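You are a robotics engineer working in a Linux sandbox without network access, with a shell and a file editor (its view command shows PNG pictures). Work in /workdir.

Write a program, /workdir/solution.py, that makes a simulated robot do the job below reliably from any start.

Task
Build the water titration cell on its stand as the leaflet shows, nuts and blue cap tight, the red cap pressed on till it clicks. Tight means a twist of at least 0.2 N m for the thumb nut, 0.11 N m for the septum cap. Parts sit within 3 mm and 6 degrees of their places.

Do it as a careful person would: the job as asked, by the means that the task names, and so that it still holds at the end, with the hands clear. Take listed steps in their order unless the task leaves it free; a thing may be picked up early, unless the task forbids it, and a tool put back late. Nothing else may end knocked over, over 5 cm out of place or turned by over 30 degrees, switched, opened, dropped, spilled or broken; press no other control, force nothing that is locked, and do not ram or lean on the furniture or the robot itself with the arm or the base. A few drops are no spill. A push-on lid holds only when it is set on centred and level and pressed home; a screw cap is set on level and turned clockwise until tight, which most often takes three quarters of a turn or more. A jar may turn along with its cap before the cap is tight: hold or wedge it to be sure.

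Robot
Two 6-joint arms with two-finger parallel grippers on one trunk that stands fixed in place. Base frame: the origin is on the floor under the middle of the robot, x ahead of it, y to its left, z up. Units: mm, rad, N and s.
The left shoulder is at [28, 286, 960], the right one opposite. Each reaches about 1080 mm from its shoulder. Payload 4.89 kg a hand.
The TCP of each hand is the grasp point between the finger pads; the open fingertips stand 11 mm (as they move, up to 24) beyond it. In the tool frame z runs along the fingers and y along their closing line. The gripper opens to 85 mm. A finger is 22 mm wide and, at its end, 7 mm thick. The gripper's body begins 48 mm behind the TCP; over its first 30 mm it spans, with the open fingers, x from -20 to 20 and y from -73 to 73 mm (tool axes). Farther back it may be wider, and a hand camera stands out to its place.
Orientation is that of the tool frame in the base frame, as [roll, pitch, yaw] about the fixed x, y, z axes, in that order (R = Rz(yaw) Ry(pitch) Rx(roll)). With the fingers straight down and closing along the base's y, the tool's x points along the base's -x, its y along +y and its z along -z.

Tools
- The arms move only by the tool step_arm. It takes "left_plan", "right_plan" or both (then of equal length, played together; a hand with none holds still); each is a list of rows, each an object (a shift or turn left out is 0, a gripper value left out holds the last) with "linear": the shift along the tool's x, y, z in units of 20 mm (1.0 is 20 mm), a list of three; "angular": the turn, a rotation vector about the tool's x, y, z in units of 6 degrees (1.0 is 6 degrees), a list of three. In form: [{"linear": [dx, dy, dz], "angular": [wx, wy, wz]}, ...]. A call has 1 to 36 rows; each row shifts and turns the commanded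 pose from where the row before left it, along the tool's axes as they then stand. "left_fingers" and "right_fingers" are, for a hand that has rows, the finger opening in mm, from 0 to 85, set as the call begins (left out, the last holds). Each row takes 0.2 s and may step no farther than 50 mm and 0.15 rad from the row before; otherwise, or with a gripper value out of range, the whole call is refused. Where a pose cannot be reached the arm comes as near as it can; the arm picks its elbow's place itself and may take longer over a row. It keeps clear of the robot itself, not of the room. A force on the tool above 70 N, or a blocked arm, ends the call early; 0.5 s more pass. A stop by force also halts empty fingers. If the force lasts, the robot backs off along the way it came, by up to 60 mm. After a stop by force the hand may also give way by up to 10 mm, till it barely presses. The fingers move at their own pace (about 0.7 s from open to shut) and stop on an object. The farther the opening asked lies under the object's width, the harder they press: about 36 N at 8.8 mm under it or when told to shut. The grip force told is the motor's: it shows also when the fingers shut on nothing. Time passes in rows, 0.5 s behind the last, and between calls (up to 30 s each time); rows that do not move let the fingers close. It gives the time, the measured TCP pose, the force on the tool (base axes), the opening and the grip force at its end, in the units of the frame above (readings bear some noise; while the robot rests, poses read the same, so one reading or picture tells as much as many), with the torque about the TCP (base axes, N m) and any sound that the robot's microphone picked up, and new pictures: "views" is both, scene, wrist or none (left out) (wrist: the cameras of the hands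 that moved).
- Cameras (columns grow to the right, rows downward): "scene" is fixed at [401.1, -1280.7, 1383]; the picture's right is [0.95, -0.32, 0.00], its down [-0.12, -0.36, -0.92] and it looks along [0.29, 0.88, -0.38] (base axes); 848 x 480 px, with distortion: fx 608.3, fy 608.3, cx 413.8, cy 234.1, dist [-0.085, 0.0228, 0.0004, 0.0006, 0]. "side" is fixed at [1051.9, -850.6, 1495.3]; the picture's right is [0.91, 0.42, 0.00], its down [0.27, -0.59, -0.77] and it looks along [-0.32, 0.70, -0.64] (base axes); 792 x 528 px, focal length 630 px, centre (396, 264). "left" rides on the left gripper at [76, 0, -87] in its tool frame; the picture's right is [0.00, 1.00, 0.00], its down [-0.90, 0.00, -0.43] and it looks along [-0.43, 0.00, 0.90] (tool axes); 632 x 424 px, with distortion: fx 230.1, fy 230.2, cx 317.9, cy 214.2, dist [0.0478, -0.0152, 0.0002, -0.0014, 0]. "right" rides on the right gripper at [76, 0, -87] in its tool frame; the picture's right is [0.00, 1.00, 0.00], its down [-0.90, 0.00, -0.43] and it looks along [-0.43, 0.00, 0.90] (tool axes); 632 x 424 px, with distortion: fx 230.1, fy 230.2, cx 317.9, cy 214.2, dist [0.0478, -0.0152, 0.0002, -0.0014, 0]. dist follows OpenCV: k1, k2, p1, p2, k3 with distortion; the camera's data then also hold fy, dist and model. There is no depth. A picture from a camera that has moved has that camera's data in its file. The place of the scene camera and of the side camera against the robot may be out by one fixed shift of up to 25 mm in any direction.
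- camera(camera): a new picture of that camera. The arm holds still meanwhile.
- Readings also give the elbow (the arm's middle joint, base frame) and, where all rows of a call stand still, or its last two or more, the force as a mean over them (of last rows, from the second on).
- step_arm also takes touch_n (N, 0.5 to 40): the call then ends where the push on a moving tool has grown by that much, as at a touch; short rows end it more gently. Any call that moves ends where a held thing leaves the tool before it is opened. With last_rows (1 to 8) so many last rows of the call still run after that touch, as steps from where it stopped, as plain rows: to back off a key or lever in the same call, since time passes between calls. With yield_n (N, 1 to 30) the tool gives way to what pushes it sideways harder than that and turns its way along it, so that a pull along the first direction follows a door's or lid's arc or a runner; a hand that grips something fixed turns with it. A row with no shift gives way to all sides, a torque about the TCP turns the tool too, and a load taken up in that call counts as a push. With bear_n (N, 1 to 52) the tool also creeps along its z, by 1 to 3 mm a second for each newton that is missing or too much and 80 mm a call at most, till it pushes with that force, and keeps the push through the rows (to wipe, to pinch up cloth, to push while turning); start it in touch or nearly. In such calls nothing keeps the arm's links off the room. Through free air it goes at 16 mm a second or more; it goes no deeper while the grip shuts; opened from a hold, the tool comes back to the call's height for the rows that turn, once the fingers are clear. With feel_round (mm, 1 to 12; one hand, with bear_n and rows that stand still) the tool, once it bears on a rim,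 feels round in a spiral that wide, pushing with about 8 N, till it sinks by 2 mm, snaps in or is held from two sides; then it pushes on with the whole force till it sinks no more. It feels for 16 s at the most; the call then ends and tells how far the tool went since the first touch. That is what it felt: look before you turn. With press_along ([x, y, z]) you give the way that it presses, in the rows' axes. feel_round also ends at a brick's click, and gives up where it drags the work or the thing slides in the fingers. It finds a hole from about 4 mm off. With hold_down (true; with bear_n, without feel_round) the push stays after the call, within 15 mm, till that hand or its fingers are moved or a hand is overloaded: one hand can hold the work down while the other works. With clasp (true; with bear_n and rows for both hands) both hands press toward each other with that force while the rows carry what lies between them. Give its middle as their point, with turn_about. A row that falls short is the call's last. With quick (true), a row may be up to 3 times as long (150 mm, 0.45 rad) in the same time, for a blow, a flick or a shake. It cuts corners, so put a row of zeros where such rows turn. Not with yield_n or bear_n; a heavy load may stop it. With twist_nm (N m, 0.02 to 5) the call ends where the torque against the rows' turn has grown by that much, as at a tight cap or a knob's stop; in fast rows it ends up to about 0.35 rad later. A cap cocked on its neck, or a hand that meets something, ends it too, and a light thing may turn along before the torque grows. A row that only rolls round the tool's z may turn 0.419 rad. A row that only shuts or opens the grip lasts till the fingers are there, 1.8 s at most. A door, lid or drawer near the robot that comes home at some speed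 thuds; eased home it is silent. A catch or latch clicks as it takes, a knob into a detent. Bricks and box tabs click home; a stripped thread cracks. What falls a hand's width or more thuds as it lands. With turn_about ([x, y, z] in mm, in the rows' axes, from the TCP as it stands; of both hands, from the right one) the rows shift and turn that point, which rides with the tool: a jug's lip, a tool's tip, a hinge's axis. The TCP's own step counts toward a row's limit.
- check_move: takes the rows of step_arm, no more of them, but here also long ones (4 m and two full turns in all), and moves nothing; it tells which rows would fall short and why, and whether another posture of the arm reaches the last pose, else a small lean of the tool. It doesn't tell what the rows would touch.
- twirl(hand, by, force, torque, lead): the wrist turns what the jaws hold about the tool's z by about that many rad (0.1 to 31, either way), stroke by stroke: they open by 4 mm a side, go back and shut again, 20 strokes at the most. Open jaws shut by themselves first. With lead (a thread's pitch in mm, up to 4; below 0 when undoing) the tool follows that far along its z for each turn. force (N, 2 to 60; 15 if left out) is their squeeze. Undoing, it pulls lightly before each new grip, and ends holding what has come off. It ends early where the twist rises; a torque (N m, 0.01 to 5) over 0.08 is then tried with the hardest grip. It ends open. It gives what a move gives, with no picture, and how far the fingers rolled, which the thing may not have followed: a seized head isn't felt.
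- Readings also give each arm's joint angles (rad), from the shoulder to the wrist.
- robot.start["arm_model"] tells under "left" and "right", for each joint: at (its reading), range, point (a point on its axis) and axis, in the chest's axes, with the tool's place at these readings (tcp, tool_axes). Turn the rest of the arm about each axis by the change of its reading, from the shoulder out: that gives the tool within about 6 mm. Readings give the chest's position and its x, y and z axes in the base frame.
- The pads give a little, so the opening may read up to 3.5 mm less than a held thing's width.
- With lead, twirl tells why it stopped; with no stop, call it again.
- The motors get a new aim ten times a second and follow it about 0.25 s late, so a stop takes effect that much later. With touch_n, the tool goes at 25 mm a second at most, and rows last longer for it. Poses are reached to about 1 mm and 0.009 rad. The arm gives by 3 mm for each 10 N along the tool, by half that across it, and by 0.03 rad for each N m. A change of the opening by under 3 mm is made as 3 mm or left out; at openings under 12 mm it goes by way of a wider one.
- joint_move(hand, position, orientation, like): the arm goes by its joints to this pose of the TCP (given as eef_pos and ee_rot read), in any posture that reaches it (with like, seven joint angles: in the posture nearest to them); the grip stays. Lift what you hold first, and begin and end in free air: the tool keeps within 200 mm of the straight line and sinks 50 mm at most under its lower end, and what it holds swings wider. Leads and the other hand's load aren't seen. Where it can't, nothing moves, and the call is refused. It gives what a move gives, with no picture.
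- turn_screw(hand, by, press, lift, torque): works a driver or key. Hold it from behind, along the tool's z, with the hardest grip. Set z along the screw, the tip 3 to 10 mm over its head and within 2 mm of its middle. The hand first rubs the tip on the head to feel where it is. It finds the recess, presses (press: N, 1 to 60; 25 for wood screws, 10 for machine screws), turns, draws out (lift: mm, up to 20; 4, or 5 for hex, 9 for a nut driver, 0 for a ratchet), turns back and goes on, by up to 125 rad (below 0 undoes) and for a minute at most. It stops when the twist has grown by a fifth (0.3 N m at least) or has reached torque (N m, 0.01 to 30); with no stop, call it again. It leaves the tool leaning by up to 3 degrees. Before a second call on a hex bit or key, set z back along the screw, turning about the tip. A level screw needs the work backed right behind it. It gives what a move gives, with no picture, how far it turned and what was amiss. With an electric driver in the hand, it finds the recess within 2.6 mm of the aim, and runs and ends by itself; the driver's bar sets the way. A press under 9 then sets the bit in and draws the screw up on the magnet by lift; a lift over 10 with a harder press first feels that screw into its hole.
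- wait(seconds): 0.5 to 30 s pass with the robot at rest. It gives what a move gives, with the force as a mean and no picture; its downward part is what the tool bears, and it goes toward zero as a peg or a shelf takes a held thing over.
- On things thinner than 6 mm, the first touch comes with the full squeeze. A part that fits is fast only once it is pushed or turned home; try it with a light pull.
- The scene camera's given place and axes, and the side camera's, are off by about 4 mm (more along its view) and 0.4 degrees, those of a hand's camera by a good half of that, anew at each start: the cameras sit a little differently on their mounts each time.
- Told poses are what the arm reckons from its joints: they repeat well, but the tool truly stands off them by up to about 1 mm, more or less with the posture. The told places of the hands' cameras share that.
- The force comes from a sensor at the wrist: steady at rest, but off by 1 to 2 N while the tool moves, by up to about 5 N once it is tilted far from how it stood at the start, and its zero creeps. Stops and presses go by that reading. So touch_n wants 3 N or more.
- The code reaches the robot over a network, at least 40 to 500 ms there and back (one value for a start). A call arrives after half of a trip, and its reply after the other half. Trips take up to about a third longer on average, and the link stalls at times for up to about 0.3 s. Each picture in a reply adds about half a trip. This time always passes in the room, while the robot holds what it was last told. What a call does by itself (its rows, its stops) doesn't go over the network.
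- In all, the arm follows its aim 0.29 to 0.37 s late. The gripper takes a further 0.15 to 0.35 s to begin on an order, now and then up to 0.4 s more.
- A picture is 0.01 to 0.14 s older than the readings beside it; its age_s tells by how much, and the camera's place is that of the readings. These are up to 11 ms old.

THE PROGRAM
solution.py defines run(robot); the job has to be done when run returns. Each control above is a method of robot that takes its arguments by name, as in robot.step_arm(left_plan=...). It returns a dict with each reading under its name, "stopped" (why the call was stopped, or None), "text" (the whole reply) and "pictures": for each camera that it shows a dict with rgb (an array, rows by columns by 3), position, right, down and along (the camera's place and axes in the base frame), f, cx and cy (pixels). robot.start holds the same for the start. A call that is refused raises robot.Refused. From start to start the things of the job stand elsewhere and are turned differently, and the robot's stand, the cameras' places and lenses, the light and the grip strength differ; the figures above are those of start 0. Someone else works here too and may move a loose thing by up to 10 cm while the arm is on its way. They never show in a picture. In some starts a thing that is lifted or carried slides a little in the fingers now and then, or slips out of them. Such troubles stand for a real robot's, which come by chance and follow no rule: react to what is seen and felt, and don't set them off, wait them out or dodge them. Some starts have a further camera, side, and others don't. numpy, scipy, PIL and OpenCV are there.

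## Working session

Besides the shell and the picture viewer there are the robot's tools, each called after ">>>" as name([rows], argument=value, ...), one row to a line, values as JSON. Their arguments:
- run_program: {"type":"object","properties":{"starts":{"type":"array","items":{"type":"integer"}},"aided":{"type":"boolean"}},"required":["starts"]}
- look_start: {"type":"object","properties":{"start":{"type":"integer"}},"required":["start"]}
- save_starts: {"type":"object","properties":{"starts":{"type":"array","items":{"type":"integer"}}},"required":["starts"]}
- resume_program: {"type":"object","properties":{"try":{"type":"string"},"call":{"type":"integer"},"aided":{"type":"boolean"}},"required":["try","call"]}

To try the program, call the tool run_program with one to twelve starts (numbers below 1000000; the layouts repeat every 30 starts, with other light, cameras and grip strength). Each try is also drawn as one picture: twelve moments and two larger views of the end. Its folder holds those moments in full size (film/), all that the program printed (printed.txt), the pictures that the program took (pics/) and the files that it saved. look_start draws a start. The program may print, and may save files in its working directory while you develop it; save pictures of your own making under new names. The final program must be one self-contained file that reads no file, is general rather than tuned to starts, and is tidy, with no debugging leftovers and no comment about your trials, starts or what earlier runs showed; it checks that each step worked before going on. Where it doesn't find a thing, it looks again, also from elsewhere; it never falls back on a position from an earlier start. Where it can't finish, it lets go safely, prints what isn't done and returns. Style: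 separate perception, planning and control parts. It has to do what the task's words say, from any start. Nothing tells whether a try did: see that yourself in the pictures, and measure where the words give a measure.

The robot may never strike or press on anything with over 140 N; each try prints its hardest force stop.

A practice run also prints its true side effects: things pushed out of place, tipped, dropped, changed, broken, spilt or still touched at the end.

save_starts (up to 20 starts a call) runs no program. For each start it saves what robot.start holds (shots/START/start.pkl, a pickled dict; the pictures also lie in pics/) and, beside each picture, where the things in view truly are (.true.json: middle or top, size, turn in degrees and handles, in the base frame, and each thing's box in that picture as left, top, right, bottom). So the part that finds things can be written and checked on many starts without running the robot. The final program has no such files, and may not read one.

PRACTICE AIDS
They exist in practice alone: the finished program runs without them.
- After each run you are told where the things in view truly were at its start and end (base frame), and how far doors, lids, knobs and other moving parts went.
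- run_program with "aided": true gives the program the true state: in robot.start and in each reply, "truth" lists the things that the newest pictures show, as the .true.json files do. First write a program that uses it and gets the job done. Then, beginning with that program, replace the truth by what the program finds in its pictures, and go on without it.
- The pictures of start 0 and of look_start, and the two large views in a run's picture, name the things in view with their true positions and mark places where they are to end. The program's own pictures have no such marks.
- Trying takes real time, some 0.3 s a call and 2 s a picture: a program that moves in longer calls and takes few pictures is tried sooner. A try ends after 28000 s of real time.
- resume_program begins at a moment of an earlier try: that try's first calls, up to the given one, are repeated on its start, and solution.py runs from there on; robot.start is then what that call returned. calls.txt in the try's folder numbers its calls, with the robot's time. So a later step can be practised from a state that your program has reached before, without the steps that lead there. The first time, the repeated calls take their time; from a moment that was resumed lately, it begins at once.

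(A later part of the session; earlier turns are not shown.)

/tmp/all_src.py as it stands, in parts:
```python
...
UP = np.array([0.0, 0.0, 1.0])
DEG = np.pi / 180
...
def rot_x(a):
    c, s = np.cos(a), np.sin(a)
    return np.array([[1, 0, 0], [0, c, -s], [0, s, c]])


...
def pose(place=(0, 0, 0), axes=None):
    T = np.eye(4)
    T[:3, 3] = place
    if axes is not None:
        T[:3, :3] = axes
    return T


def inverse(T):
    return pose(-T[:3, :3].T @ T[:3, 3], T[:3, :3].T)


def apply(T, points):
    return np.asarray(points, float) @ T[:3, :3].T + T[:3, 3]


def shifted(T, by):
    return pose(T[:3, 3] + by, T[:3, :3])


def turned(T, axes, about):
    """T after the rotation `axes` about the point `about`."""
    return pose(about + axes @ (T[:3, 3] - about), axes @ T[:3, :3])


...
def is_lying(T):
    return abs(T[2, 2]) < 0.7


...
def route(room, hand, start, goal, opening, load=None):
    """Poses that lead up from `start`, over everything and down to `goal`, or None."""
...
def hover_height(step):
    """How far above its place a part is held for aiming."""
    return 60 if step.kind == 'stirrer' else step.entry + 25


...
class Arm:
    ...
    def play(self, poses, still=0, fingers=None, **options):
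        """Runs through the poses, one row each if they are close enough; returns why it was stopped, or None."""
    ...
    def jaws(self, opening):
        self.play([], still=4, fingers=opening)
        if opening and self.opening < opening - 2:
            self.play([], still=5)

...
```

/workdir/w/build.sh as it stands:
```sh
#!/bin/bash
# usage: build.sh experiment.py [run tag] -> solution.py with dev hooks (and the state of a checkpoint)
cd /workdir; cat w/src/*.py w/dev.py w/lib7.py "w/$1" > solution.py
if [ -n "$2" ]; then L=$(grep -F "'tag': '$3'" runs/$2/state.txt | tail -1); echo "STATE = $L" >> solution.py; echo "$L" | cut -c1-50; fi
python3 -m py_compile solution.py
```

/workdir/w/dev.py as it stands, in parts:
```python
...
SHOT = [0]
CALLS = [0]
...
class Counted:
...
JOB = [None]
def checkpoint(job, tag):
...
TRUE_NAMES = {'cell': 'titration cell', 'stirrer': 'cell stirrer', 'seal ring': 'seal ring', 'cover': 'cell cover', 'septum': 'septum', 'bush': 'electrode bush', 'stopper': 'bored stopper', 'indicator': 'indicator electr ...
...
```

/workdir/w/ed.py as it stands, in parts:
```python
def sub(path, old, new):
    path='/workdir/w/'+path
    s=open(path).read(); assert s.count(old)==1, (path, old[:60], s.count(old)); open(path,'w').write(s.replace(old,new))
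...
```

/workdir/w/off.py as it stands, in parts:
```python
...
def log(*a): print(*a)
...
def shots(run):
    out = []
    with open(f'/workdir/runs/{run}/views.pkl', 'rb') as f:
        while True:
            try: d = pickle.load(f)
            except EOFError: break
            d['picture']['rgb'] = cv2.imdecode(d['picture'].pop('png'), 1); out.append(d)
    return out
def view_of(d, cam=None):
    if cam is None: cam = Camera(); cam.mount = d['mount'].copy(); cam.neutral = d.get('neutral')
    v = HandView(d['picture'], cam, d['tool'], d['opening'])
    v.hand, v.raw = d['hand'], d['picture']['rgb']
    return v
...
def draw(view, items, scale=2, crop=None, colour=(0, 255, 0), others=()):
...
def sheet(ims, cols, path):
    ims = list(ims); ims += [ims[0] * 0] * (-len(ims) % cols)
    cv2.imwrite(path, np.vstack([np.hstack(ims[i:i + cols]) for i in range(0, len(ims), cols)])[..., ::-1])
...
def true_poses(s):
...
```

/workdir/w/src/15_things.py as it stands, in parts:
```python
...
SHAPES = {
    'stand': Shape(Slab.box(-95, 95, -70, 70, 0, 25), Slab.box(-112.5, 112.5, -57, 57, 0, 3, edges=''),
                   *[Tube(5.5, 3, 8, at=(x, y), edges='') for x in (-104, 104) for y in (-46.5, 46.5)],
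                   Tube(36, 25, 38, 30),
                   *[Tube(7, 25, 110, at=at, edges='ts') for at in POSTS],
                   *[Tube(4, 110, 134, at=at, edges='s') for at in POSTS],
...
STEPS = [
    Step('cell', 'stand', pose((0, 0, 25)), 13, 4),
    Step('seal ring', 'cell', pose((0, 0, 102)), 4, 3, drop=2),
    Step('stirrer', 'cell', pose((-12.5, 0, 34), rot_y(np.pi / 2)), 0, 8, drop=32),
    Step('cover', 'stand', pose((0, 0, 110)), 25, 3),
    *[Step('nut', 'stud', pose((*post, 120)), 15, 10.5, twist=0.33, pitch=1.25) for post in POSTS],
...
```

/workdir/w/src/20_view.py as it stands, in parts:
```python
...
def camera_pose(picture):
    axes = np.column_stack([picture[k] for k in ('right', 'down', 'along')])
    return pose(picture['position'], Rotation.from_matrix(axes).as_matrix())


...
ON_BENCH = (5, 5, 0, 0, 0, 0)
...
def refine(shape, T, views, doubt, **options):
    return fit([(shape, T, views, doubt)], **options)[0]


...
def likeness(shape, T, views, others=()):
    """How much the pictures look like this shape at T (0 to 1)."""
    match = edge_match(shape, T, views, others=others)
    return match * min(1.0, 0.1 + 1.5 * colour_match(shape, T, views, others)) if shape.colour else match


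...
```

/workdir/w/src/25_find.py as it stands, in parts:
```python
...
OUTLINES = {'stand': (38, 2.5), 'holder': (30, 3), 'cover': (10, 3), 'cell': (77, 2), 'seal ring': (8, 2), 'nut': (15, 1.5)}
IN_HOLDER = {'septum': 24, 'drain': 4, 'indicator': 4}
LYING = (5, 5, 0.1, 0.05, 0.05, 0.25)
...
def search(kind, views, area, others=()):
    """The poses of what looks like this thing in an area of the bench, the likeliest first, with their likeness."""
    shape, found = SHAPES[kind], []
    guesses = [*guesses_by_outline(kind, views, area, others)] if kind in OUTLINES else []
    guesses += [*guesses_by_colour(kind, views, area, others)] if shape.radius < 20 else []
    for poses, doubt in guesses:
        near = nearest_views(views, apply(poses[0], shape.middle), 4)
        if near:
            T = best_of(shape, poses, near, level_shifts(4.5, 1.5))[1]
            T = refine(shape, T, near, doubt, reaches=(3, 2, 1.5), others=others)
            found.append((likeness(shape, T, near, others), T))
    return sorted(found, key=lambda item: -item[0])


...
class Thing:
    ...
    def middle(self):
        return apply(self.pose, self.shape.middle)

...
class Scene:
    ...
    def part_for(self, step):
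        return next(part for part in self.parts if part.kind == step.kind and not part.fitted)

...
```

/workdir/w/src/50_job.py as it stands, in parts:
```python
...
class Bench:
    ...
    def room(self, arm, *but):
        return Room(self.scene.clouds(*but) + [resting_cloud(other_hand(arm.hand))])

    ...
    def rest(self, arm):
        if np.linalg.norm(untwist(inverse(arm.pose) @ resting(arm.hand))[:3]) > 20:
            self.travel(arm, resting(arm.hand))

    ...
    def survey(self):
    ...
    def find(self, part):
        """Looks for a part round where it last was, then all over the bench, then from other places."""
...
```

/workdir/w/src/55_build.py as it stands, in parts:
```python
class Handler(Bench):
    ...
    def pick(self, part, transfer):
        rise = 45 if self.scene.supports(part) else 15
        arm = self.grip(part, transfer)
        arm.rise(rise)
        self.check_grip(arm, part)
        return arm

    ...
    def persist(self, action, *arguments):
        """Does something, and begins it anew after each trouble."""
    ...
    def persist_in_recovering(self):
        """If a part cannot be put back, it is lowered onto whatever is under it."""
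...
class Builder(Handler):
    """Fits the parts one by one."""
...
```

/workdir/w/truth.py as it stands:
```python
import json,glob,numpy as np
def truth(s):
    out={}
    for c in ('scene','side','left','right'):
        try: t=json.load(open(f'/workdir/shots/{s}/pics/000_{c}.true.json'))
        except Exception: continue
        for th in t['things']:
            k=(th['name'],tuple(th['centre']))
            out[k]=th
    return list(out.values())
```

```bash
cd /workdir/w && cat src/40_arm.py src/50_job.py src/55_build.py
```

```text
# ======================================================================================================
# Control
# ======================================================================================================

class Trouble(Exception):
    """A step did not go as planned."""


class Arm:
    """One arm with its gripper and camera. `aim` follows the pose that the robot was last told."""

    GIVE = np.array([0.2, 0.2, 0.35])  # mm per N along the tool's axes

    def __init__(self, robot, hand):
        self.robot, self.hand = robot, hand
        self.camera, self.pads = Camera(), None
        self.take(robot.start)
        self.aim = self.pose
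        self.from_camera = inverse(camera_pose(robot.start['pictures'][hand])) @ self.pose
        self.clicked = False

    def take(self, reply):
        self.reply = reply
        self.pose = pose(reply[self.hand + '_eef_pos'],
                         Rotation.from_euler('xyz', reply[self.hand + '_ee_rot']).as_matrix())
        self.opening = reply[self.hand + '_grip_width']
        self.force = np.array(reply.get(self.hand + '_mean force', reply[self.hand + '_wrist_force']), float)
        self.torque = np.array(reply[self.hand + '_torque'], float)

    def play(self, poses, still=0, fingers=None, **options):
        """Runs through the poses, one row each if they are close enough; returns why it was stopped, or None."""
        poses = [T for A, B in zip([self.aim] + poses, poses) for T in between(A, B, 48, 0.145)]
        poses += [poses[-1] if poses else self.aim] * still
        if fingers is not None:
            options[self.hand + '_fingers'] = float(np.clip(fingers, 0, 85))
        for first in range(0, len(poses), 36):
            part = poses[first:first + 36]
            steps = [untwist(inverse(A) @ B) for A, B in zip([self.aim] + part, part)]
            rows = [{'linear': (s[:3] / 20).tolist(), 'angular': (s[3:] / (6 * DEG)).tolist()} for s in steps]
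            try:
                self.take(self.robot.step_arm(**{self.hand + '_plan': rows}, **options))
            except self.robot.Refused as refusal:
                raise Trouble(f'a move was refused: {refusal}') from refusal
            self.clicked |= bool(re.search('heard:.*(click|snap)', self.reply['text']))
            self.aim = part[-1]
            trace(self, options)
            if self.reply['stopped']:
                self.aim = self.pose
                return self.reply['stopped']
        return None

    def line(self, goal, step, **options):
        return self.play(between(self.aim, goal, step, 0.13), **options)

    def follow(self, poses, **options):
        """A move through free air. If the arm falls a little short, it is sent on to the last pose."""
        goal = poses[-1]
        for _ in range(3):
            stopped = self.play(poses, still=2, **options)
            short = np.linalg.norm(self.pose[:3, 3] - goal[:3, 3])
            self.aim = self.pose
            if stopped or short > 40:
                raise Trouble(f'the {self.hand} arm did not get through: {stopped or "it fell short"}')
            if short < 3:
                return
            poses = between(self.aim, goal, 5, 0.05)

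    def rise(self, by, **options):
        """Straight up, as far as the arm reaches."""
        self.follow([within_reach(self.hand, T) for T in between(self.aim, shifted(self.aim, UP * by), 12, 1)], **options)

    def settle(self, goal, within=0.5):
        """A short, careful move through free air, corrected till the measured pose is the goal."""
        for _ in range(2):
            off = untwist(inverse(self.pose) @ goal)
            if np.linalg.norm(off[:3]) < within and np.linalg.norm(off[3:]) < 0.007:
                return
            if self.line(self.aim @ inverse(self.pose) @ goal, 5, still=1, touch_n=6):
                raise Trouble(f'the {self.hand} hand met something')

    def lower(self, height, step=5.0, touch=4):
        """Straight down to this height of the TCP. Returns whether a touch stopped it: twice, to rule out noise."""
        for _ in range(5):
            before = self.pose[2, 3]
            if not self.line(shifted(self.aim, UP * (height - before)), step, touch_n=touch):
                return False
            if before - self.pose[2, 3] < 1.5:
                break
            step = 1.5 if self.pose[2, 3] - height < 20 else step
        return True

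    def give(self, force):
        """How far the arm gives under a force."""
        axes = self.pose[:3, :3]
        return axes @ (self.GIVE * (force @ axes))

    def torque_about(self, point):
        """The torque on the tool about the upright through a point."""
        return self.torque[2] + np.cross(self.pose[:3, 3] - point, self.force)[2] / 1000

    def feel_round(self, width, force):
        """Feels for a hole under the held part, and pushes the part in."""
        self.play([], still=2, feel_round=width, bear_n=force, press_along=(-UP @ self.aim[:3, :3]).tolist())
        self.aim = self.pose

    def push(self, force, zero, floor):
        """From a touch, pushes straight down with this force, but no deeper than the height `floor`."""
        for _ in range(8):
            missing = UP * force - (self.force - zero)
            if missing[2] < 0.1 * force or self.pose[2, 3] < floor:
                break
            missing *= min(1, 25 / missing[2])
            if self.line(shifted(self.aim, -self.give(missing)), 1.5, still=3):
                break

    def ease(self, zero):
        """Takes the load off the hand without moving it."""
        self.line(shifted(self.aim, self.give(self.force - zero)), 3)

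    def jaws(self, opening):
        self.play([], still=4, fingers=opening)
        if opening and self.opening < opening - 2:
            self.play([], still=5)

    def look(self):
        picture = self.robot.camera(camera=self.hand)['pictures'][self.hand]
        self.pose = camera_pose(picture) @ self.from_camera
        view = HandView(picture, self.camera, self.pose, self.opening)
        if self.pads is None:
            self.pads = calibrate_by_pads(view)
            view = HandView(picture, self.camera, self.pose, self.opening)
        keep(self, picture)
        return view


# ======================================================================================================
# The job
# ======================================================================================================

# Where the camera is held to look over the bench: x and y in the stand's frame, and its turn in degrees.
SURVEY = [(-400, -170, 0), (-370, 10, 25), (-150, 0, -25), (-140, -180, 0),
          (110, -180, 0), (120, 0, 25), (340, 10, -25), (360, -170, 0)]
SECOND_SURVEY = [(460, -90, 30), (420, 60, 0), (240, -100, -20), (230, 40, 10), (0, -160, 30),
                 (-240, 40, -10), (-260, -100, 20), (-440, 60, 0), (-470, -90, -30)]


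class Bench:
    """The two arms at the bench: moving about and looking. One arm works while the other rests."""

    def __init__(self, robot):
        self.robot = robot
        self.arms = {hand: Arm(robot, hand) for hand in HANDS}
        self.scene = Scene()
        self.busy = None

    def room(self, arm, *but):
        return Room(self.scene.clouds(*but) + [resting_cloud(other_hand(arm.hand))])

    def travel(self, arm, goal, opening=None, part=None):
        """Goes over everything to the goal, with a part in the hand or else with the jaws set to `opening`."""
        load = apply(inverse(arm.pose), part.cloud) if part else None
        way = route(self.room(arm, part), arm.hand, arm.aim, goal, max(round(arm.opening), opening or 0), load)
        if way is None:
            raise Trouble(f'the {arm.hand} arm has no way to get there')
        arm.follow(way, fingers=opening)

    def rest(self, arm):
        if np.linalg.norm(untwist(inverse(arm.pose) @ resting(arm.hand))[:3]) > 20:
            self.travel(arm, resting(arm.hand))

    def use(self, hand):
        if self.busy != hand:
            self.rest(self.arms[other_hand(hand)])
            self.busy = hand
        return self.arms[hand]

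    def look_from(self, eye, yaw):
        """A picture from about this place, by the hand that gets there more easily."""
        axes = leaning(heading(self.scene.stand.pose) + np.pi / 2 + yaw, 0)
        wanted = pose(eye - axes @ CAMERA[:3, 3], axes)
        goals = {hand: within_reach(hand, wanted) for hand in HANDS}
        hand = min(HANDS, key=lambda hand: apart(goals[hand], wanted) + 0.1 * np.linalg.norm(eye - shoulder(hand))
                   + 1e4 * (joints(hand, goals[hand]) is None))
        arm = self.use(hand)
        self.travel(arm, goals[hand], 85)
        return arm.look()

    def look_over(self, spots, height):
        return [self.look_from(apply(self.scene.stand.pose, (x, y, height)), yaw * DEG) for x, y, yaw in spots]

    def find_stand(self):
        """The fixed cameras tell where the stand may be, and a look from high above confirms it."""
        scene = self.scene
        fixed = [View(picture, Camera()) for name, picture in self.robot.start['pictures'].items() if name not in HANDS]
        area = pose((720, -150, BENCH)), (-430, -750), (430, 750)
        guessed = sorted((found for view in fixed for found in search('stand', [view], area)), key=lambda found: -found[0])
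        for _, T in guessed:
            scene.stand.pose = T
            view = self.look_from(apply(T, (0, -130, 400)), 0)
            if scene.locate(scene.stand, [view], around(T[:3, 3], 200)):
                return
        raise Trouble('the stand cannot be found')

    def survey(self):
        scene = self.scene
        self.find_stand()
        scene.leaflet.pose = scene.stand.pose @ pose((0, 220, 0), rot_x(64 * DEG))
        views = self.look_over(SURVEY, 305)
        scene.leaflet.pose = None
        scene.locate(scene.stand, views, around(scene.stand.pose[:3, 3], 90))
        scene.leaflet.pose = find_leaflet(views, scene.stand.pose)
        for thing in (scene.holder, *scene.parts):
            scene.locate(thing, views)
        if any(thing.pose is None for thing in (scene.holder, *scene.parts)):
            views += self.look_over(SECOND_SURVEY, 320)
            for thing in (scene.holder, *scene.parts):
                thing.sure = thing.sure or scene.locate(thing, views)
        self.calibrate(views)

    def find(self, part):
        """Looks for a part round where it last was, then all over the bench, then from other places."""
        scene, last, views = self.scene, part.pose, []
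        part.pose = None
        rounds = [(SURVEY, 320, None, 0.35), (SECOND_SURVEY, 320, None, 0.25)]
        if last is not None:
            x, y, _ = apply(inverse(scene.stand.pose), apply(last, part.shape.middle))
            spots = [(x + dx, min(y, 30) + dy, yaw) for dx, dy, yaw in ((60, -60, 20), (0, 30, 0), (-60, -60, -20))]
            rounds.insert(0, (spots, 300, around(last[:3, 3], 200), 0.42))
        for spots, height, area, least in rounds:
            views += self.look_over(spots, height)
            scene.review(views)
            if scene.locate(part, views, area, least):
                return
        raise Trouble(f'the {part.kind} cannot be found')

    def calibrate(self, views):
        """Corrects the hand cameras by how the things and the finger pads appear from different places."""
        things = self.scene.things(self.scene.leaflet)
        for arm in [arm for arm in self.arms.values() if arm.pads] * 2:
            items = [(thing.shape, thing.pose, nearest_views(views, thing.middle, 4), resting_doubt(thing)) for thing in things]
            poses = fit(items + [arm.pads], (2, 1.5), self.scene.others(), arm.camera)
            for thing, T in zip(things, poses):
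                thing.pose = T


class Handler(Bench):
    """Picks parts up and sets them down."""

    def hand_costs(self):
        return {hand: 0.7 * (hand != self.busy) for hand in HANDS}

    def inspect(self, arm, part, expected):
        """Checks from close by that a part is where it was thought to be, and notes just where."""
        view, others = arm.look(), self.scene.others(part)
        seen = refine(part.shape, expected, [view], resting_doubt(part), others=others)
        log('   seen', part.kind, (seen[:3, 3] - expected[:3, 3]) @ arm.pose[:3, :3], round(likeness(part.shape, seen, [view], others), 2))
        part.sure = likeness(part.shape, seen, [view], others) > 0.27 and apart(seen, expected) < 5
        if not part.sure:
            raise Trouble(f'the {part.kind} is not where it was')
        part.pose = min(spins(part.kind, seen), key=lambda T: angle_between(T[:3, 1], seen[:3, 1]))

    def grip(self, part, transfer):
        """Looks at a part from just above, comes down on it and shuts the jaws. Returns the arm."""
        arm, grasp = self.use(transfer.hand), transfer.source @ transfer.hold
        rise = max(45, part.cloud[:, 2].max() - BENCH + 22 - lowest(grasp, transfer.opening))
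        self.travel(arm, within_reach(arm.hand, shifted(grasp, UP * rise)), transfer.opening)
        self.inspect(arm, part, transfer.source)
        grasp, part.sure = part.pose @ transfer.hold, False
        arm.settle(shifted(grasp, UP * (arm.pose[2, 3] - grasp[2, 3])), 0.8)
        if arm.lower(grasp[2, 3] + 4):
            raise Trouble(f'the fingers met something above the {part.kind}')
        arm.settle(shifted(grasp, UP * 4), 0.8)
        to_bench = lowest(grasp, transfer.width) < 3 and is_lying(part.pose) and part.shape.radius < 8
        if arm.lower(grasp[2, 3] - 6 * to_bench, 1.5, 3):
            if arm.pose[2, 3] > grasp[2, 3] + 2.5:
                raise Trouble(f'the fingers met something beside the {part.kind}')
            arm.line(shifted(arm.aim, UP * 0.6), 1)
        arm.jaws(0)
        part.in_hand, part.taken = inverse(arm.pose) @ part.pose, transfer._replace(source=part.pose)
        part.in_hand[1, 3] = inverse(transfer.hold)[1, 3]
        self.check_grip(arm, part)
        return arm

    def pick(self, part, transfer):
        rise = 45 if self.scene.supports(part) else 15
        arm = self.grip(part, transfer)
        arm.rise(rise)
        self.check_grip(arm, part)
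        return arm

    @staticmethod
    def holds(arm, part):
        return abs(arm.opening - part.taken.width) < 3.5

    def check_grip(self, arm, part):
        part.pose = arm.pose @ part.in_hand
        if not self.holds(arm, part):
            raise Trouble(f'the {part.kind} is not in the jaws')

    @staticmethod
    def let_go(arm, part, rise=45):
        opening = part.taken.width + 6
        part.pose, part.in_hand, part.taken = arm.pose @ part.in_hand, None, None
        arm.jaws(opening)
        arm.rise(rise)

    def set_down(self, arm, part, target, rise=25):
        goal = target @ inverse(part.in_hand)
        self.travel(arm, shifted(goal, UP * rise), part=part)
        self.check_grip(arm, part)
        arm.lower(goal[2, 3] - LAYING_AIR - 6, 2.5, 3)
        self.let_go(arm, part)
        part.pose, part.sure = target, not is_lying(target)

    def roll(self, part, hand, start, way):
        """Rolls a lying part aside under the shut fingertips."""
        arm = self.use(hand)
        self.travel(arm, shifted(start, UP * 45), 40)
        self.inspect(arm, part, part.pose)
        arm.jaws(0)
        arm.settle(shifted(start, UP * 8), 0.8)
        zero, part.sure = arm.force, False
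        arm.lower(start[2, 3] - 3, 1.5, 3)
        arm.push(3, zero, start[2, 3] - 3)
        arm.line(shifted(arm.aim, way), 3)
        arm.rise(45)

    def stage(self, part, step):
        """Moves a part so that it comes nearer to being held as its step needs. Returns whether there was a way."""
        transfer = plan_staging(self.scene, part, step, self.hand_costs())
        if transfer:
            log('STAGE', part.kind, transfer.hand, round(transfer.cost, 1), transfer.target[:3, 3], transfer.source[2, 2].round(1), transfer.target[2, 2].round(1), [round(angle_between(-(T @ transfer.hold)[:3, 2], UP) / DEG) for T in transfer[3:5]], transfer.width)
            self.set_down(self.pick(part, transfer), part, transfer.target)
            return True
        rolling = plan_rolling(self.scene, part) if is_lying(part.pose) else None
        if rolling:
            log('STAGE roll', part.kind, rolling[0])
            self.roll(part, *rolling)
        return bool(rolling)

    def recover(self):
        """Puts back what the working hand still holds, and lifts the hand clear."""
        arm = self.arms[self.busy]
        arm.play([], still=4)
        for part in [part for part in self.scene.parts if part.taken]:
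            if self.holds(arm, part):
                part.pose = arm.pose @ part.in_hand
                self.set_down(arm, part, part.taken.source, 45)
                return
            part.pose = shifted(part.taken.source, (arm.pose - part.taken.source)[:3, 3] * (0.8, 0.8, 0))
            part.in_hand, part.taken, part.sure = None, None, False
        arm.jaws(arm.opening + 4)
        arm.rise(45)

    def persist(self, action, *arguments):
        """Does something, and begins it anew after each trouble."""
        for left in range(6, -1, -1):
            try:
                return action(*arguments)
            except Trouble as trouble:
                log('TROUBLE', trouble)
                self.persist_in_recovering()
                if not left:
                    raise

    def persist_in_recovering(self):
        """If a part cannot be put back, it is lowered onto whatever is under it."""
        try:
            self.recover()
        except Trouble as trouble:
            log('TROUBLE in recovering', trouble)
            arm = self.arms[self.busy]
            for part in [part for part in self.scene.parts if part.taken]:
                if self.holds(arm, part):
                    arm.lower(BENCH)
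                self.let_go(arm, part)
                part.sure = False


class Builder(Handler):
    """Fits the parts one by one."""

    def prepare(self, step):
        """Moves a step's part early if the growing cell would be in the way of taking it."""
        later = self.scene.before(step)
        part = self.scene.parts[later.parts.index(later.part_for(step))]
        if part.sure and not plan_fitting(later, step, self.hand_costs()) and self.stage(part, step) and not part.sure:
            self.find(part)

    def plan(self, part, step):
        """A way to take a part to its place, after turning or moving it on the bench if need be."""
        for _ in range(4):
            if not part.sure:
                self.find(part)
            transfer = plan_fitting(self.scene, step, self.hand_costs())
            if transfer:
                log('PLAN', step.kind, transfer.hand, round(transfer.cost, 1), 'tilt', [round(angle_between(-(T @ transfer.hold)[:3, 2], UP) / DEG) for T in transfer[3:5]], 'hold', transfer.hold[:3, 3], transfer.opening)
                return transfer
            if not self.stage(part, step):
                break
        part.sure = False
        raise Trouble(f'there is no way to grip the {part.kind}')

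    def aim(self, arm, part, step):
        """Measures the held part and its place in one picture. Returns the place."""
        view = arm.look()
        if part.kind != 'stirrer':
            part.pose = find_in_hand(part.shape, arm.pose @ part.in_hand, view)
            part.in_hand = inverse(arm.pose) @ part.pose
        return nearest_spin(part.kind, find_place(self.scene, step, view), part.pose)

    def enter(self, arm, part, step):
        """Lowers the held part into its seat, feeling round if it catches. Returns its place."""
        self.travel(arm, shifted(part.taken.target @ inverse(part.in_hand), UP * hover_height(step)), part=part)
        for attempt in range(3):
            self.check_grip(arm, part)
            place = self.aim(arm, part, step)
            goal = shifted(place, UP * step.drop) @ inverse(part.in_hand)
            home = goal[2, 3]
            zero = arm.force  # dev
            arm.settle(shifted(goal, UP * (arm.pose[2, 3] - home)), 1.0)
            if not arm.lower(home + step.entry + 4):
                arm.settle(shifted(goal, UP * (step.entry + 4)))
                arm.lower(home - 4 * (part.kind != 'stirrer'), 2.5)
            log('   LEFT', step.kind, round(arm.pose[2, 3] - home, 1), 'of', step.entry)
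            if arm.pose[2, 3] - home > (2.5 if step.push else step.short) and not step.drop:
                arm.feel_round(3 + attempt, 14 if step.push else 8)
                log('   LEFT after feeling', round(arm.pose[2, 3] - home, 1))
            self.check_grip(arm, part)
            log('   AIM', step.kind, arm.hand, 'yaw', round(heading(arm.pose) / DEG), 'vision', (place - self.scene.place_of(step))[:2, 3], 'final', (part.pose - self.scene.place_of(step))[:2, 3], 'force', arm.force - zero)
            if arm.pose[2, 3] - home < step.short:
                return place
            arm.rise(home + hover_height(step) - arm.pose[2, 3])
        raise Trouble(f'the {part.kind} does not go in')

    def screw(self, arm, part, step, place):
        """Turns the held part clockwise, a quarter turn at a time, till it is tight. Ends with the jaws open.

        Once the part resists, the strokes go in small steps. Its twist is the torque that goes when the jaws open.
        """
        start, axis = arm.pose, apply(arm.pose, part.in_hand[:3, 3])
        home, gently = (place @ inverse(part.in_hand))[2, 3], False

        def way(count):
            return [turned(start, rot_z(-a), axis) for a in np.linspace(0, np.pi / 2, count)]

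        for _ in range(int(4 * step.short / step.pitch) + 8):
            slack, stopped = arm.torque_about(axis), None
            if gently:
                arm.jaws(0)
                for T in way(31)[1:]:
                    arm.play([T], still=1)
                    if arm.torque_about(axis) - slack > step.twist:
                        break
            else:
                rows = [shifted(T, -UP * 1.5 * (start[2, 3] > home + 2)) for T in way(12)]
                stopped = arm.play(rows[:1] * 4 + rows, fingers=0, twist_nm=0.5 * step.twist)
            self.check_grip(arm, part)
            force, twist = arm.force, arm.torque_about(axis)
            arm.jaws(part.taken.width + 7)
            force, twist = force - arm.force, twist - arm.torque_about(axis)
            log('  stroke', _, gently, 'left', round(arm.pose[2, 3] - home, 1), 'twist', round(twist, 2), force, bool(stopped))
            if gently and twist > 0.85 * step.twist:
                return
            gently = twist > 0.3 * step.twist or bool(stopped)
            shift = np.r_[0.5 * arm.give(force)[:2], max(-step.pitch / 4, home - start[2, 3])]
            start, axis = shifted(start, shift), axis + shift
            done = (heading(start) - heading(arm.aim) + 0.5) % (2 * np.pi) - 0.5
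            arm.play(way(12)[:max(1, int(done / (np.pi / 22)))][::-1], still=2)
            arm.aim = arm.pose
        raise Trouble(f'the {part.kind} does not get tight')

    def press(self, arm, part, place, force):
        """Feels for the part's top with the fingertips, and presses on it till it is home or harder does not help."""
        opening, axes = 6 * (part.kind == 'generator'), arm.aim[:3, :3]
        goal = pose(apply(place, UP * part.shape.height) - axes @ lowest_tip(axes), axes)
        arm.jaws(opening)
        arm.settle(shifted(goal, UP * (arm.pose[2, 3] - goal[2, 3])), 1.0)
        zero = arm.force
        arm.lower(goal[2, 3] - 5, 2.5)
        log('   TOP', part.kind, round(arm.pose[2, 3] - goal[2, 3], 1))
        if force:
            arm.push(force, zero, goal[2, 3] - 4)
            log('   TOP pressed', round(arm.pose[2, 3] - goal[2, 3], 1), arm.force - zero, arm.clicked)
            if arm.pose[2, 3] - goal[2, 3] > 1.2 or part.kind == 'red cap' and not arm.clicked:
                arm.push(HARDEST_PUSH, zero, goal[2, 3] - 4)
                log('   TOP harder', round(arm.pose[2, 3] - goal[2, 3], 1), arm.force - zero, arm.clicked)
        height = arm.pose[2, 3] - goal[2, 3]
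        arm.ease(zero)
        arm.rise(30)
        part.pose = shifted(place, UP * height)
        if abs(height) > 3.5 or part.kind == 'red cap' and not arm.clicked:
            raise Trouble(f'the {part.kind} is not home')

    def check_by_sight(self, arm, part, place):
        arm.jaws(50)
        part.pose, match = find_at(self.scene, part, place, arm.look())
        off = part.middle - apply(place, part.shape.middle)
        log('   SIGHT', part.kind, off, round(match, 2), round(angle_between(part.pose[:3, 2], place[:3, 2]) / DEG))
        if match < 0.12 or part.kind != 'stirrer' and (np.linalg.norm(off) > 4.5 or off[2] > 1.5):
            raise Trouble(f'the {part.kind} is not in its place')

    def fit(self, step):
        part = self.scene.part_for(step)
        transfer = self.plan(part, step)
        if step.twist and apart(transfer.source, transfer.target) < 3 and self.scene.supports(part):
            arm = self.grip(part, transfer)
            place = shifted(part.pose, UP * (transfer.target - part.pose)[2, 3])
        else:
            arm = self.pick(part, transfer)
            arm.clicked = False
            place = self.enter(arm, part, step)
        try:
            if step.twist:
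                self.screw(arm, part, step, place)
        finally:
            self.let_go(arm, part, 70 if part.kind == 'stirrer' else 45)
            part.sure = True
        if step.push or step.twist:
            self.press(arm, part, place, step.push)
        else:
            self.check_by_sight(arm, part, place)
        part.pose, part.fitted = nearest_spin(part.kind, self.scene.place_of(step), place), True
        checkpoint(self, f'done{sum(part.fitted for part in self.scene.parts) - 1}')

    def build(self):
        if not restore(self):  # dev
            self.survey()
            checkpoint(self, 'survey')
        for step in STEPS * (not self.scene['cell'].fitted):
            self.persist(self.prepare, step)
        for step in STEPS[sum(p.fitted for p in self.scene.parts):]:
            self.persist(self.fit, step)
        self.rest(self.arms[self.busy])
```

```bash
cd /workdir/w && cat off.py show.py t14.py ed.py; ls ../runs | tail -40
```

```text
"""offline helper: loads the real source + saved views"""
import glob, pickle, os, sys, time
sys.path.insert(0, '/workdir/w')
src = ''.join(open(f).read() for f in sorted(glob.glob('/workdir/w/src/*.py')))
open('/tmp/all_src.py', 'w').write(src)
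def log(*a): print(*a)
def trace(*a): pass
def keep(*a): pass
def log_truth(*a): pass
exec(compile(src, '/tmp/all_src.py', 'exec'))
np.set_printoptions(precision=2, suppress=True, linewidth=200)
from truth import truth
def shots(run):
    out = []
    with open(f'/workdir/runs/{run}/views.pkl', 'rb') as f:
        while True:
            try: d = pickle.load(f)
            except EOFError: break
            d['picture']['rgb'] = cv2.imdecode(d['picture'].pop('png'), 1); out.append(d)
    return out
def view_of(d, cam=None):
    if cam is None: cam = Camera(); cam.mount = d['mount'].copy(); cam.neutral = d.get('neutral')
    v = HandView(d['picture'], cam, d['tool'], d['opening'])
    v.hand, v.raw = d['hand'], d['picture']['rgb']
    return v
SURVEYS = {int(p.split('start')[-1]): os.path.basename(p) for p in sorted(glob.glob('/workdir/runs/01[23]_start*'))}
def draw(view, items, scale=2, crop=None, colour=(0, 255, 0), others=()):
    im = cv2.resize(view.raw, None, fx=scale, fy=scale, interpolation=cv2.INTER_CUBIC)
    for shape, T in items:
        p, _ = view.edges(shape, T, others)
        if len(p):
            for u in view.project(p):
                cv2.circle(im, tuple(np.round(((u + 0.5) * scale - 0.5)).astype(int)), 0 if scale < 4 else 1, colour, -1)
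    if crop is not None:
        c = (view.project(crop[0]) + 0.5) * scale; r = crop[1] * scale
        im = cv2.getRectSubPix(im, (2 * r, 2 * r), (float(round(c[0])) - 0.5, float(round(c[1])) - 0.5))
    return im
def sheet(ims, cols, path):
    ims = list(ims); ims += [ims[0] * 0] * (-len(ims) % cols)
    cv2.imwrite(path, np.vstack([np.hstack(ims[i:i + cols]) for i in range(0, len(ims), cols)])[..., ::-1])
NAMES = {'titration cell': 'cell', 'cell stirrer': 'stirrer', 'seal ring': 'seal ring', 'cell cover': 'cover', 'septum': 'septum', 'electrode bush': 'bush', 'bored stopper': 'stopper',
         'indicator electrode': 'indicator', 'drain tube': 'drain', 'generator electrode': 'generator', 'drying tube': 'drying tube', 'thumb nut': 'nut', 'septum cap': 'blue cap',
         'drying tube cap': 'red cap', 'electrode holder': 'holder'}
def true_poses(s):
    out = []
    for t in truth(s % 30):
        k = NAMES.get(t['name'])
        if not k: continue
        sh = SHAPES[k]; R = rot_z(t['yaw'] * DEG)
        if k == 'stirrer': R = R @ rot_y(np.pi / 2)
        elif t['tilt'] > 170: R = R @ rot_y(np.pi)
        elif t['tilt'] > 60: R = R @ rot_y(t['tilt'] * DEG)
        c = np.array(t['centre'], float)
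        if t['tilt'] < 10 and k != 'stirrer': c[2] = (744 if k in ('drain', 'indicator') else 764 if k == 'septum' else 740) + sh.height / 2
        if k == 'stirrer': c[2] = 744.5
        out.append((k, pose(c - R @ sh.middle, R), t['tilt']))
    return out
ROUGH = pickle.load(open('/workdir/w/stand_rough.pkl', 'rb'))
def state(run, tag):
    L=[l for l in open(f'/workdir/runs/{run}/state.txt') if f"'tag': '{tag}'" in l][-1]
    def rich(x):
        if isinstance(x, dict): return np.array(x['nd']) if 'nd' in x else {k: rich(v) for k, v in x.items()}
        return [rich(v) for v in x] if isinstance(x, list) else x
    st=rich(eval(L)); sc=Scene()
    for t,d in zip((sc.stand, sc.leaflet, sc.holder, *sc.parts), st['things']): t.__dict__.update(d)
    return sc
"""show.py run:shot[,shot] ... [-r radius px] [-s scale] [-k kinds] [-p] : crops round the fingertips, with the scene's belief drawn"""
from off import *
import argparse
ap=argparse.ArgumentParser(); ap.add_argument('w',nargs='+'); ap.add_argument('-r',type=int,default=100); ap.add_argument('-s',type=int,default=3); ap.add_argument('-k',default=''); ap.add_argument('-p',action='store_true'); ap.add_argument('-c',type=int,default=3); ap.add_argument('-z',type=float,default=45); ap.add_argument('-f',action='store_true'); ap.add_argument('-g',type=float,default=1.0)
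a=ap.parse_args(); ims=[]
for w in a.w:
    run,ns=w.split(':'); D={d['n']:d for d in shots(run)}
    for n in ns.split(','):
        d=D[int(n)] if int(n)>0 else D[max(D)+int(n)]; v=view_of(d); v.raw=(255*(v.raw/255.)**(1/a.g)).astype(np.uint8)
        TH=[(k,d['tool']@ih if ih is not None and not f else T) for k,T,f,ih in d['things']]
        items=[(SHAPES[k],T) for k,T in TH if not a.k or k in a.k.split(',')]
        crop=None if a.f else (apply(d['tool'],(0,0,a.z)),a.r)
        if a.p: ims.append(draw(v,[],a.s,crop))
        if a.k!='none': ims.append(draw(v,items,a.s,crop,others=[(SHAPES[k],T) for k,T in TH]))
sheet(ims,min(a.c,len(ims)),'a.png')
from off import *
ORDER=['holder','cover','cell','seal ring','generator','blue cap','red cap','indicator','drain','septum','stopper','drying tube','nut','nut','bush','stirrer']
def go(s):
    D=shots(SURVEYS[s]); C={h:Camera() for h in HANDS}; pads={}; t0=time.time()
    for d in D:
        if d['hand'] not in pads: pads[d['hand']]=calibrate_by_pads(view_of(d,C[d["hand"]]))
    V=[view_of(d,C[d['hand']]) for d in D]
    m,S=search('stand',V,(ROUGH[s],(-90,-90),(90,90)))[0]
    L=find_leaflet(V,S); others=[(SHAPES['stand'],S),(SHAPES['leaflet'],L)]
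    line=f'{s}: stand {m:.2f} leaf {edge_match(SHAPES["leaflet"],L,V):.2f} {apply(inverse(S),L[:3,3])[:2].round()} |'; TP=true_poses(s)
    for k in ORDER:
        t=time.time(); F=search(k,V,(S,(-600,-260),(600,300)),others); sh=SHAPES[k]
        def err(T): return min((np.linalg.norm(apply(T,sh.middle)-apply(P,sh.middle)),(abs(angle_between(T[:3,2],P[:3,2])/DEG-90)-90 if k=='stirrer' else (np.arccos(np.clip(T[2,2],-1,1))-np.arccos(P[2,2]))/DEG)) for kk,P,_ in TP+([(k,T,0)] if k not in [x[0] for x in TP] else []) if kk==k)
        if not F: line+=f' {k} NONE |'; continue
        e,a=err(F[0][1]); wrong=[m for m,T in F if err(T)[0]>6 or abs(err(T)[1])>25]
        R.setdefault(k,[]).append((F[0][0],max(wrong,default=0),e,time.time()-t))
        if e>2.6 or abs(a)>8 or max(wrong,default=0)>F[0][0]-0.08: line+=f' {k} {F[0][0]:.2f}/{max(wrong,default=0):.2f} e{e:.1f} a{a:.0f} |'
        others.append((sh,F[0][1]))
    print(line,f'{time.time()-t0:.0f}s',flush=True)
R={}
for s in ([int(a) for a in sys.argv[1:]] or sorted(SURVEYS)): go(s)
for k,v in R.items(): v=np.array(v); print(f'{k:12} score min/med',v[:,0].min().round(2),np.median(v[:,0]).round(2),'wrong max',v[:,1].max().round(2),'err',np.median(v[:,2]).round(2),'t',v[:,3].mean().round(2))
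def sub(path, old, new):
    path='/workdir/w/'+path
    s=open(path).read(); assert s.count(old)==1, (path, old[:60], s.count(old)); open(path,'w').write(s.replace(old,new))
def span(path, a, b, new):
    path='/workdir/w/'+path
    s=open(path).read(); assert s.count(a)==1, (path,a,s.count(a)); i=s.index(a); j=s.index(b,i) if b else len(s)
    open(path,'w').write(s[:i]+new+s[j:])
013_start19
013_start2
013_start20
013_start23
013_start25
013_start27
013_start28
013_start3
013_start7
013_start9
014_start0
014_start2
014_start25
015_start0
015_start2
016_start0
016_start2
017_start0
017_start2
017_start25
018_start0
018_start13
018_start2
018_start25
019_start0
019_start13
019_start2
019_start25
020_start0
020_start12
020_start13
020_start17
020_start18
020_start22
020_start27
020_start3
020_start6
020_start7
020_start8
020_start9
```

View /workdir/start0/pics/000_side.png

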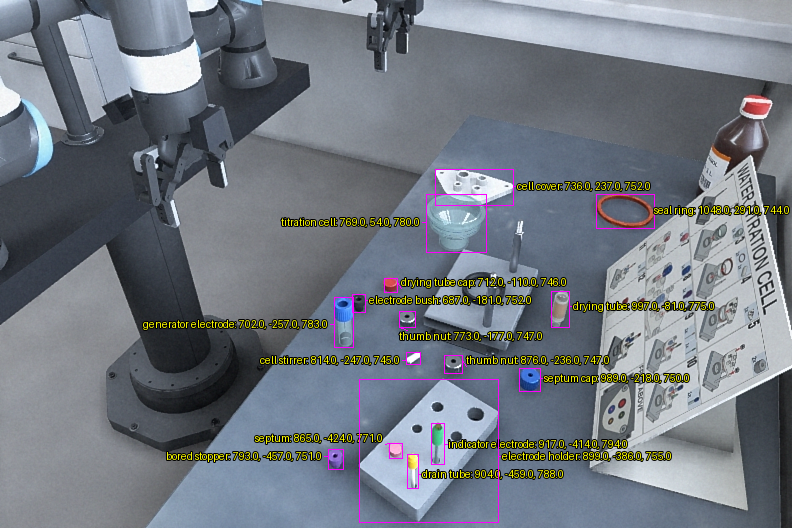

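```bash
cd /workdir/w && cat > t30.py <<'E'
from off import *
R={}
for s in range(30):
    for k,T,t in true_poses(s):
        if t>8: R.setdefault(k,[]).append((s,round(t)))
for k,v in R.items(): print(k,v)
E
python3 t30.py
```

```text
stopper [(6, 180)]
bush [(7, 90), (9, 180), (27, 76), (28, 180)]
drying tube [(13, 90), (18, 90), (19, 90), (20, 90), (27, 90)]
```

```bash
cd /workdir/w && timeout 550 python3 t14.py 6 7 9 13 27 2>&1 | cut -c1-330
```

```text
6: stand 0.76 leaf 0.86 [ 27. 239.] | red cap 0.83/0.79 e2.2 a0 | nut 0.67/0.60 e1.3 a0 | nut 0.56/0.55 e2.2 a0 | 15s
7: stand 0.82 leaf 0.79 [-99. 199.] | red cap 0.84/0.84 e1.8 a180 | 14s
9: stand 0.77 leaf 0.80 [-79. 198.] | red cap 0.81/0.81 e0.7 a180 | nut 0.69/0.69 e1.3 a0 | 13s
13: stand 0.75 leaf 0.83 [-74. 210.] | seal ring 0.92/0.00 e2.9 a0 | red cap 0.83/0.83 e1.5 a180 | nut 0.73/0.64 e3.1 a0 | nut 0.67/0.61 e1.2 a0 | 13s
27: stand 0.79 leaf 0.77 [-16. 232.] | generator 0.57/0.32 e2.8 a0 | red cap 0.84/0.84 e0.8 a180 | drain 0.52/0.12 e2.7 a1 | nut 0.64/0.63 e1.3 a0 | nut 0.63/0.63 e2.0 a180 | 15s
holder       score min/med 0.71 0.76 wrong max 0.55 err 1.63 t 0.96
cover        score min/med 0.69 0.79 wrong max 0.16 err 0.61 t 0.97
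cell         score min/med 0.59 0.7 wrong max 0.21 err 1.31 t 0.26
seal ring    score min/med 0.92 0.95 wrong max 0.0 err 1.44 t 0.29
generator    score min/med 0.57 0.68 wrong max 0.37 err 1.8 t 0.57
blue cap     score min/med 0.72 0.82 wrong max 0.75 err 1.49 t 0.33
red cap      score min/med 0.81 0.83 wrong max 0.84 err 1.52 t 0.4
indicator    score min/med 0.45 0.51 wrong max 0.08 err 1.15 t 0.86
drain        score min/med 0.48 0.52 wrong max 0.12 err 1.48 t 1.02
septum       score min/med 0.55 0.68 wrong max 0.28 err 1.59 t 0.62
stopper      score min/med 0.61 0.67 wrong max 0.48 err 1.25 t 0.4
drying tube  score min/med 0.55 0.6 wrong max 0.18 err 1.28 t 0.76
nut          score min/med 0.56 0.67 wrong max 0.69 err 1.3 t 1.84
bush         score min/med 0.4 0.61 wrong max 0.49 err 0.89 t 1.65
stirrer      score min/med 0.63 0.66 wrong max 0.4 err 0.86 t 0.43
```

```bash
cd /workdir/w && cat > t31.py <<'E'
from off import *
run=sys.argv[1]; kinds=sys.argv[2].split(',')
D=shots(run); ims=[]
for k in kinds:
    best=[]
    for d in D:
        for kk,T,f,ih in d['things']:
            if kk==k and not f and ih is None:
                v=camera_pose(d['picture']); m=apply(T,SHAPES[k].middle)
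                best.append((np.linalg.norm(v[:3,3]-m),d['n'],m))
    best.sort(key=lambda x:x[0])
    for dist,n,m in [best[0],best[4]]:
        v=view_of(D[n-1]); r=int(230/dist*25)
        im=draw(v,[],10,(m,r)); ims.append(cv2.resize(im,(300,300),interpolation=cv2.INTER_AREA))
sheet(ims,4,'a.png')
E
python3 t31.py 020_start8 "red cap,nut,blue cap,septum,stopper,bush"
```

```text
(no output)
```

View /workdir/w/a.png

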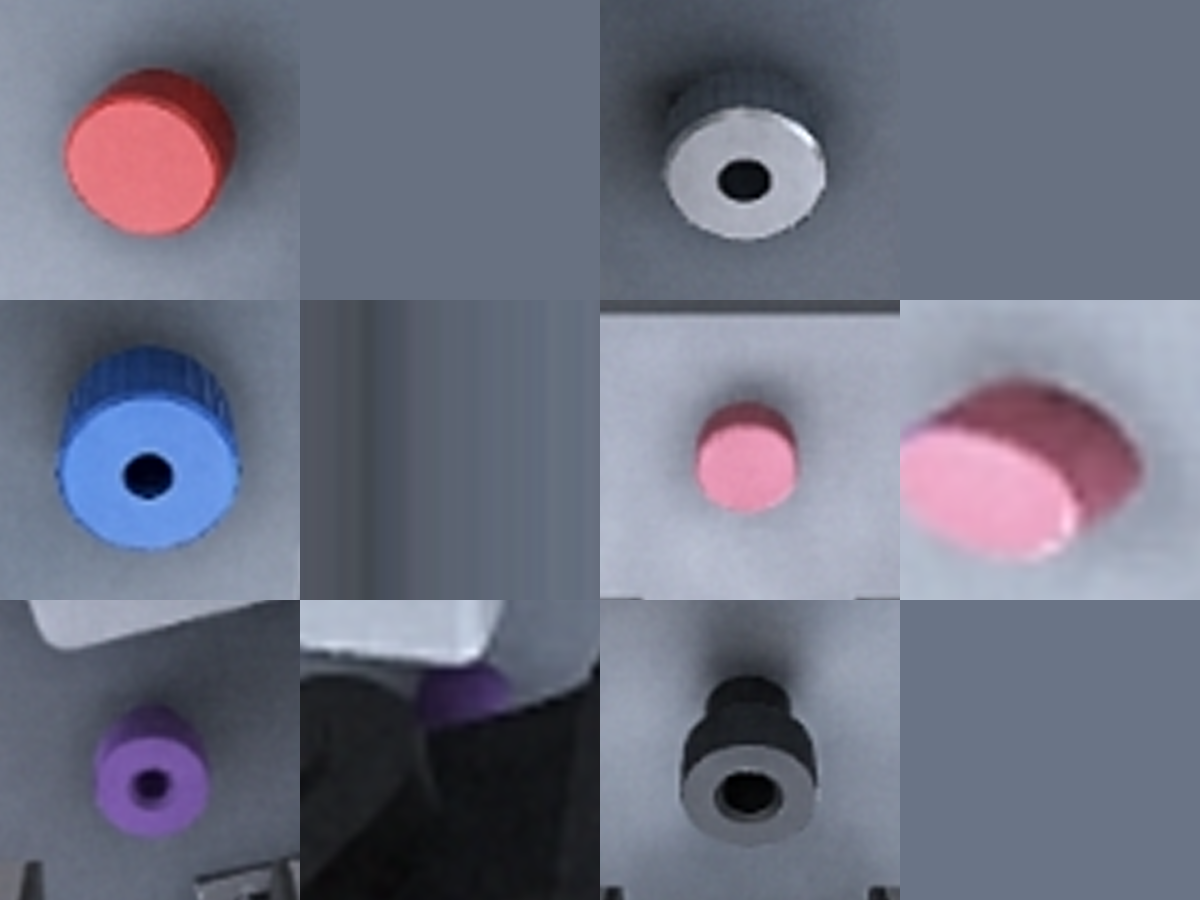

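```bash
cd /workdir/w && cat > t32.py <<'E'
from off import *
import re
R={}
for run in sys.argv[1:]:
    D={d['n']:d for d in shots(run)}; last=None
    for l in open(f'/workdir/runs/{run}/log.txt'):
        m=re.match(r'\s+shot (\d+)',l)
        if m: last=int(m[1])
        m=re.match(r'\s+seen ([a-z ]+) \[',l)
        if m and SHAPES[m[1]].height<25 and m[1] in('nut','red cap','blue cap','stopper','bush','septum'):
            k=m[1]; d=D[last]; v=view_of(d); sh=SHAPES[k]
            c=[(np.linalg.norm((T[:3,3]-d['tool'][:3,3])[:2]),i) for i,(kk,T,f,ih) in enumerate(d['things']) if kk==k and not f]
            i=min(c)[1]; T=d['things'][i][1]; oth=[(SHAPES[kk],P) for j,(kk,P,f,ih) in enumerate(d['things']) if j!=i]
            if is_lying(T): continue
            F=turned(T,rot_x(np.pi),apply(T,sh.middle))
            a,b=[likeness(sh,refine(sh,P,[v],ON_BENCH,others=oth),[v],oth) for P in (T,F)]
            R.setdefault(k,[]).append((round(float(a),2),round(float(b),2)))
for k,v in R.items(): print(k,v)
E
python3 t32.py 020_start{0,3,8,12,17,22,27} 019_start{0,2,13,25}
```

```text
nut [(0.69, 0.52), (0.68, 0.52), (0.68, 0.55), (0.69, 0.45), (0.68, 0.55), (0.67, 0.56), (0.67, 0.59), (0.63, 0.54), (0.69, 0.57), (0.63, 0.55), (0.63, 0.31), (0.68, 0.54), (0.66, 0.54), (0.73, 0.59), (0.7, 0.41), (0.66, 0.55), (0.71, 0.56)]
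septum [(0.73, 0.34), (0.7, 0.33), (0.6, 0.29), (0.67, 0.36), (0.63, 0.41), (0.63, 0.3), (0.67, 0.33), (0.53, 0.28)]
blue cap [(0.82, 0.63), (0.77, 0.6), (0.75, 0.58), (0.72, 0.55), (0.74, 0.56), (0.82, 0.6), (0.78, 0.61), (0.82, 0.6)]
stopper [(0.74, 0.43), (0.64, 0.21), (0.69, 0.37), (0.64, 0.45), (0.7, 0.46), (0.72, 0.44), (0.71, 0.45), (0.66, 0.41)]
bush [(0.72, 0.47), (0.71, 0.35), (0.75, 0.43), (0.43, 0.34), (0.73, 0.4), (0.68, 0.49), (0.7, 0.47), (0.73, 0.44)]
red cap [(0.83, 0.77), (0.8, 0.7), (0.78, 0.73), (0.78, 0.75), (0.8, 0.72), (0.78, 0.66)]
```

```bash
cd /workdir/w && cat > /tmp/e.py <<'E'
import sys; sys.path.insert(0,'/workdir/w')
from ed import *
sub('src/25_find.py', """            found.append((likeness(shape, T, near, others), T))
""", """            found.append((likeness(shape, T, near, others) - 0.12 * (kind in SQUAT and T[2, 2] < -0.7), T))
""")
sub('src/25_find.py', """IN_HOLDER = {""", """SQUAT = ('nut', 'red cap', 'blue cap')  # from afar these look the same either way up, and are seldom upside down
IN_HOLDER = {""")
sub('src/55_build.py', "if match < 0.12 or part.kind", "if match < 0.07 or part.kind")
E
python3 /tmp/e.py
cat > exp12.py <<'E'
def run(robot):
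    job = Builder(Counted(robot)); JOB[0] = job
    rng = np.random.default_rng(int(abs(robot.start['left_eef_pos'][1]) * 10))
    job.survey(); checkpoint(job, 'survey')
    order = [STEPS[i] for i in (14, 4, 7, 8, 9, 6, 2, 10, 11, 13, 14, 4, 7, 12, 1, 3, 0)]
    for n, step in enumerate(order):
        part = job.scene.part_for(step)
        try:
            transfer = job.persist(job.plan, part, step)
            arm = job.pick(part, transfer)
            goal = shifted(part.taken.target @ inverse(part.in_hand), UP * hover_height(step))
            way = route(job.room(arm, part), arm.hand, arm.aim, goal, round(arm.opening), apply(inverse(arm.pose), part.cloud))
            k = int(rng.uniform(0.15, 0.6) * len(way)) + 1
            arm.play(way[:k])
            log('DROP', step.kind, 'from', apply(arm.pose @ part.in_hand, part.shape.middle).round(), 'call', CALLS[0])
            arm.play(way[k:k + 4], fingers=arm.opening + 8)
            arm.jaws(0)
            job.persist_in_recovering()
            job.find(part)
            ts = [t for t in Counted.truth if t.get('name') == TRUE_NAMES[step.kind]]
            log('LANDED', step.kind, 'found', part.middle.round(), round(np.arccos(part.pose[2, 2]) / DEG), 'true', [(t['centre'], t.get('tilt')) for t in ts], 'shot', SHOT[0])
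            checkpoint(job, f'landed{n}')
            job.persist(job.plan, part, step)
            log('READY', step.kind)
        except Trouble as trouble:
            log('FAILED', step.kind, trouble)
            try: job.persist_in_recovering()
            except Trouble as trouble: log('FAILED recovering', trouble)
            if part.pose is None: part.fitted = True
    job.rest(job.arms[job.busy])
E
sed -i 's/for left in range(6, -1, -1)/for left in range(TRIES, -1, -1)/' src/55_build.py && sed -i 's/^class Bench:/TRIES = 6\n\n\nclass Bench:/' src/50_job.py && sed -i '1i TRIES = 1' exp12.py && ./build.sh exp12.py && echo ok
```

```text
ok
```

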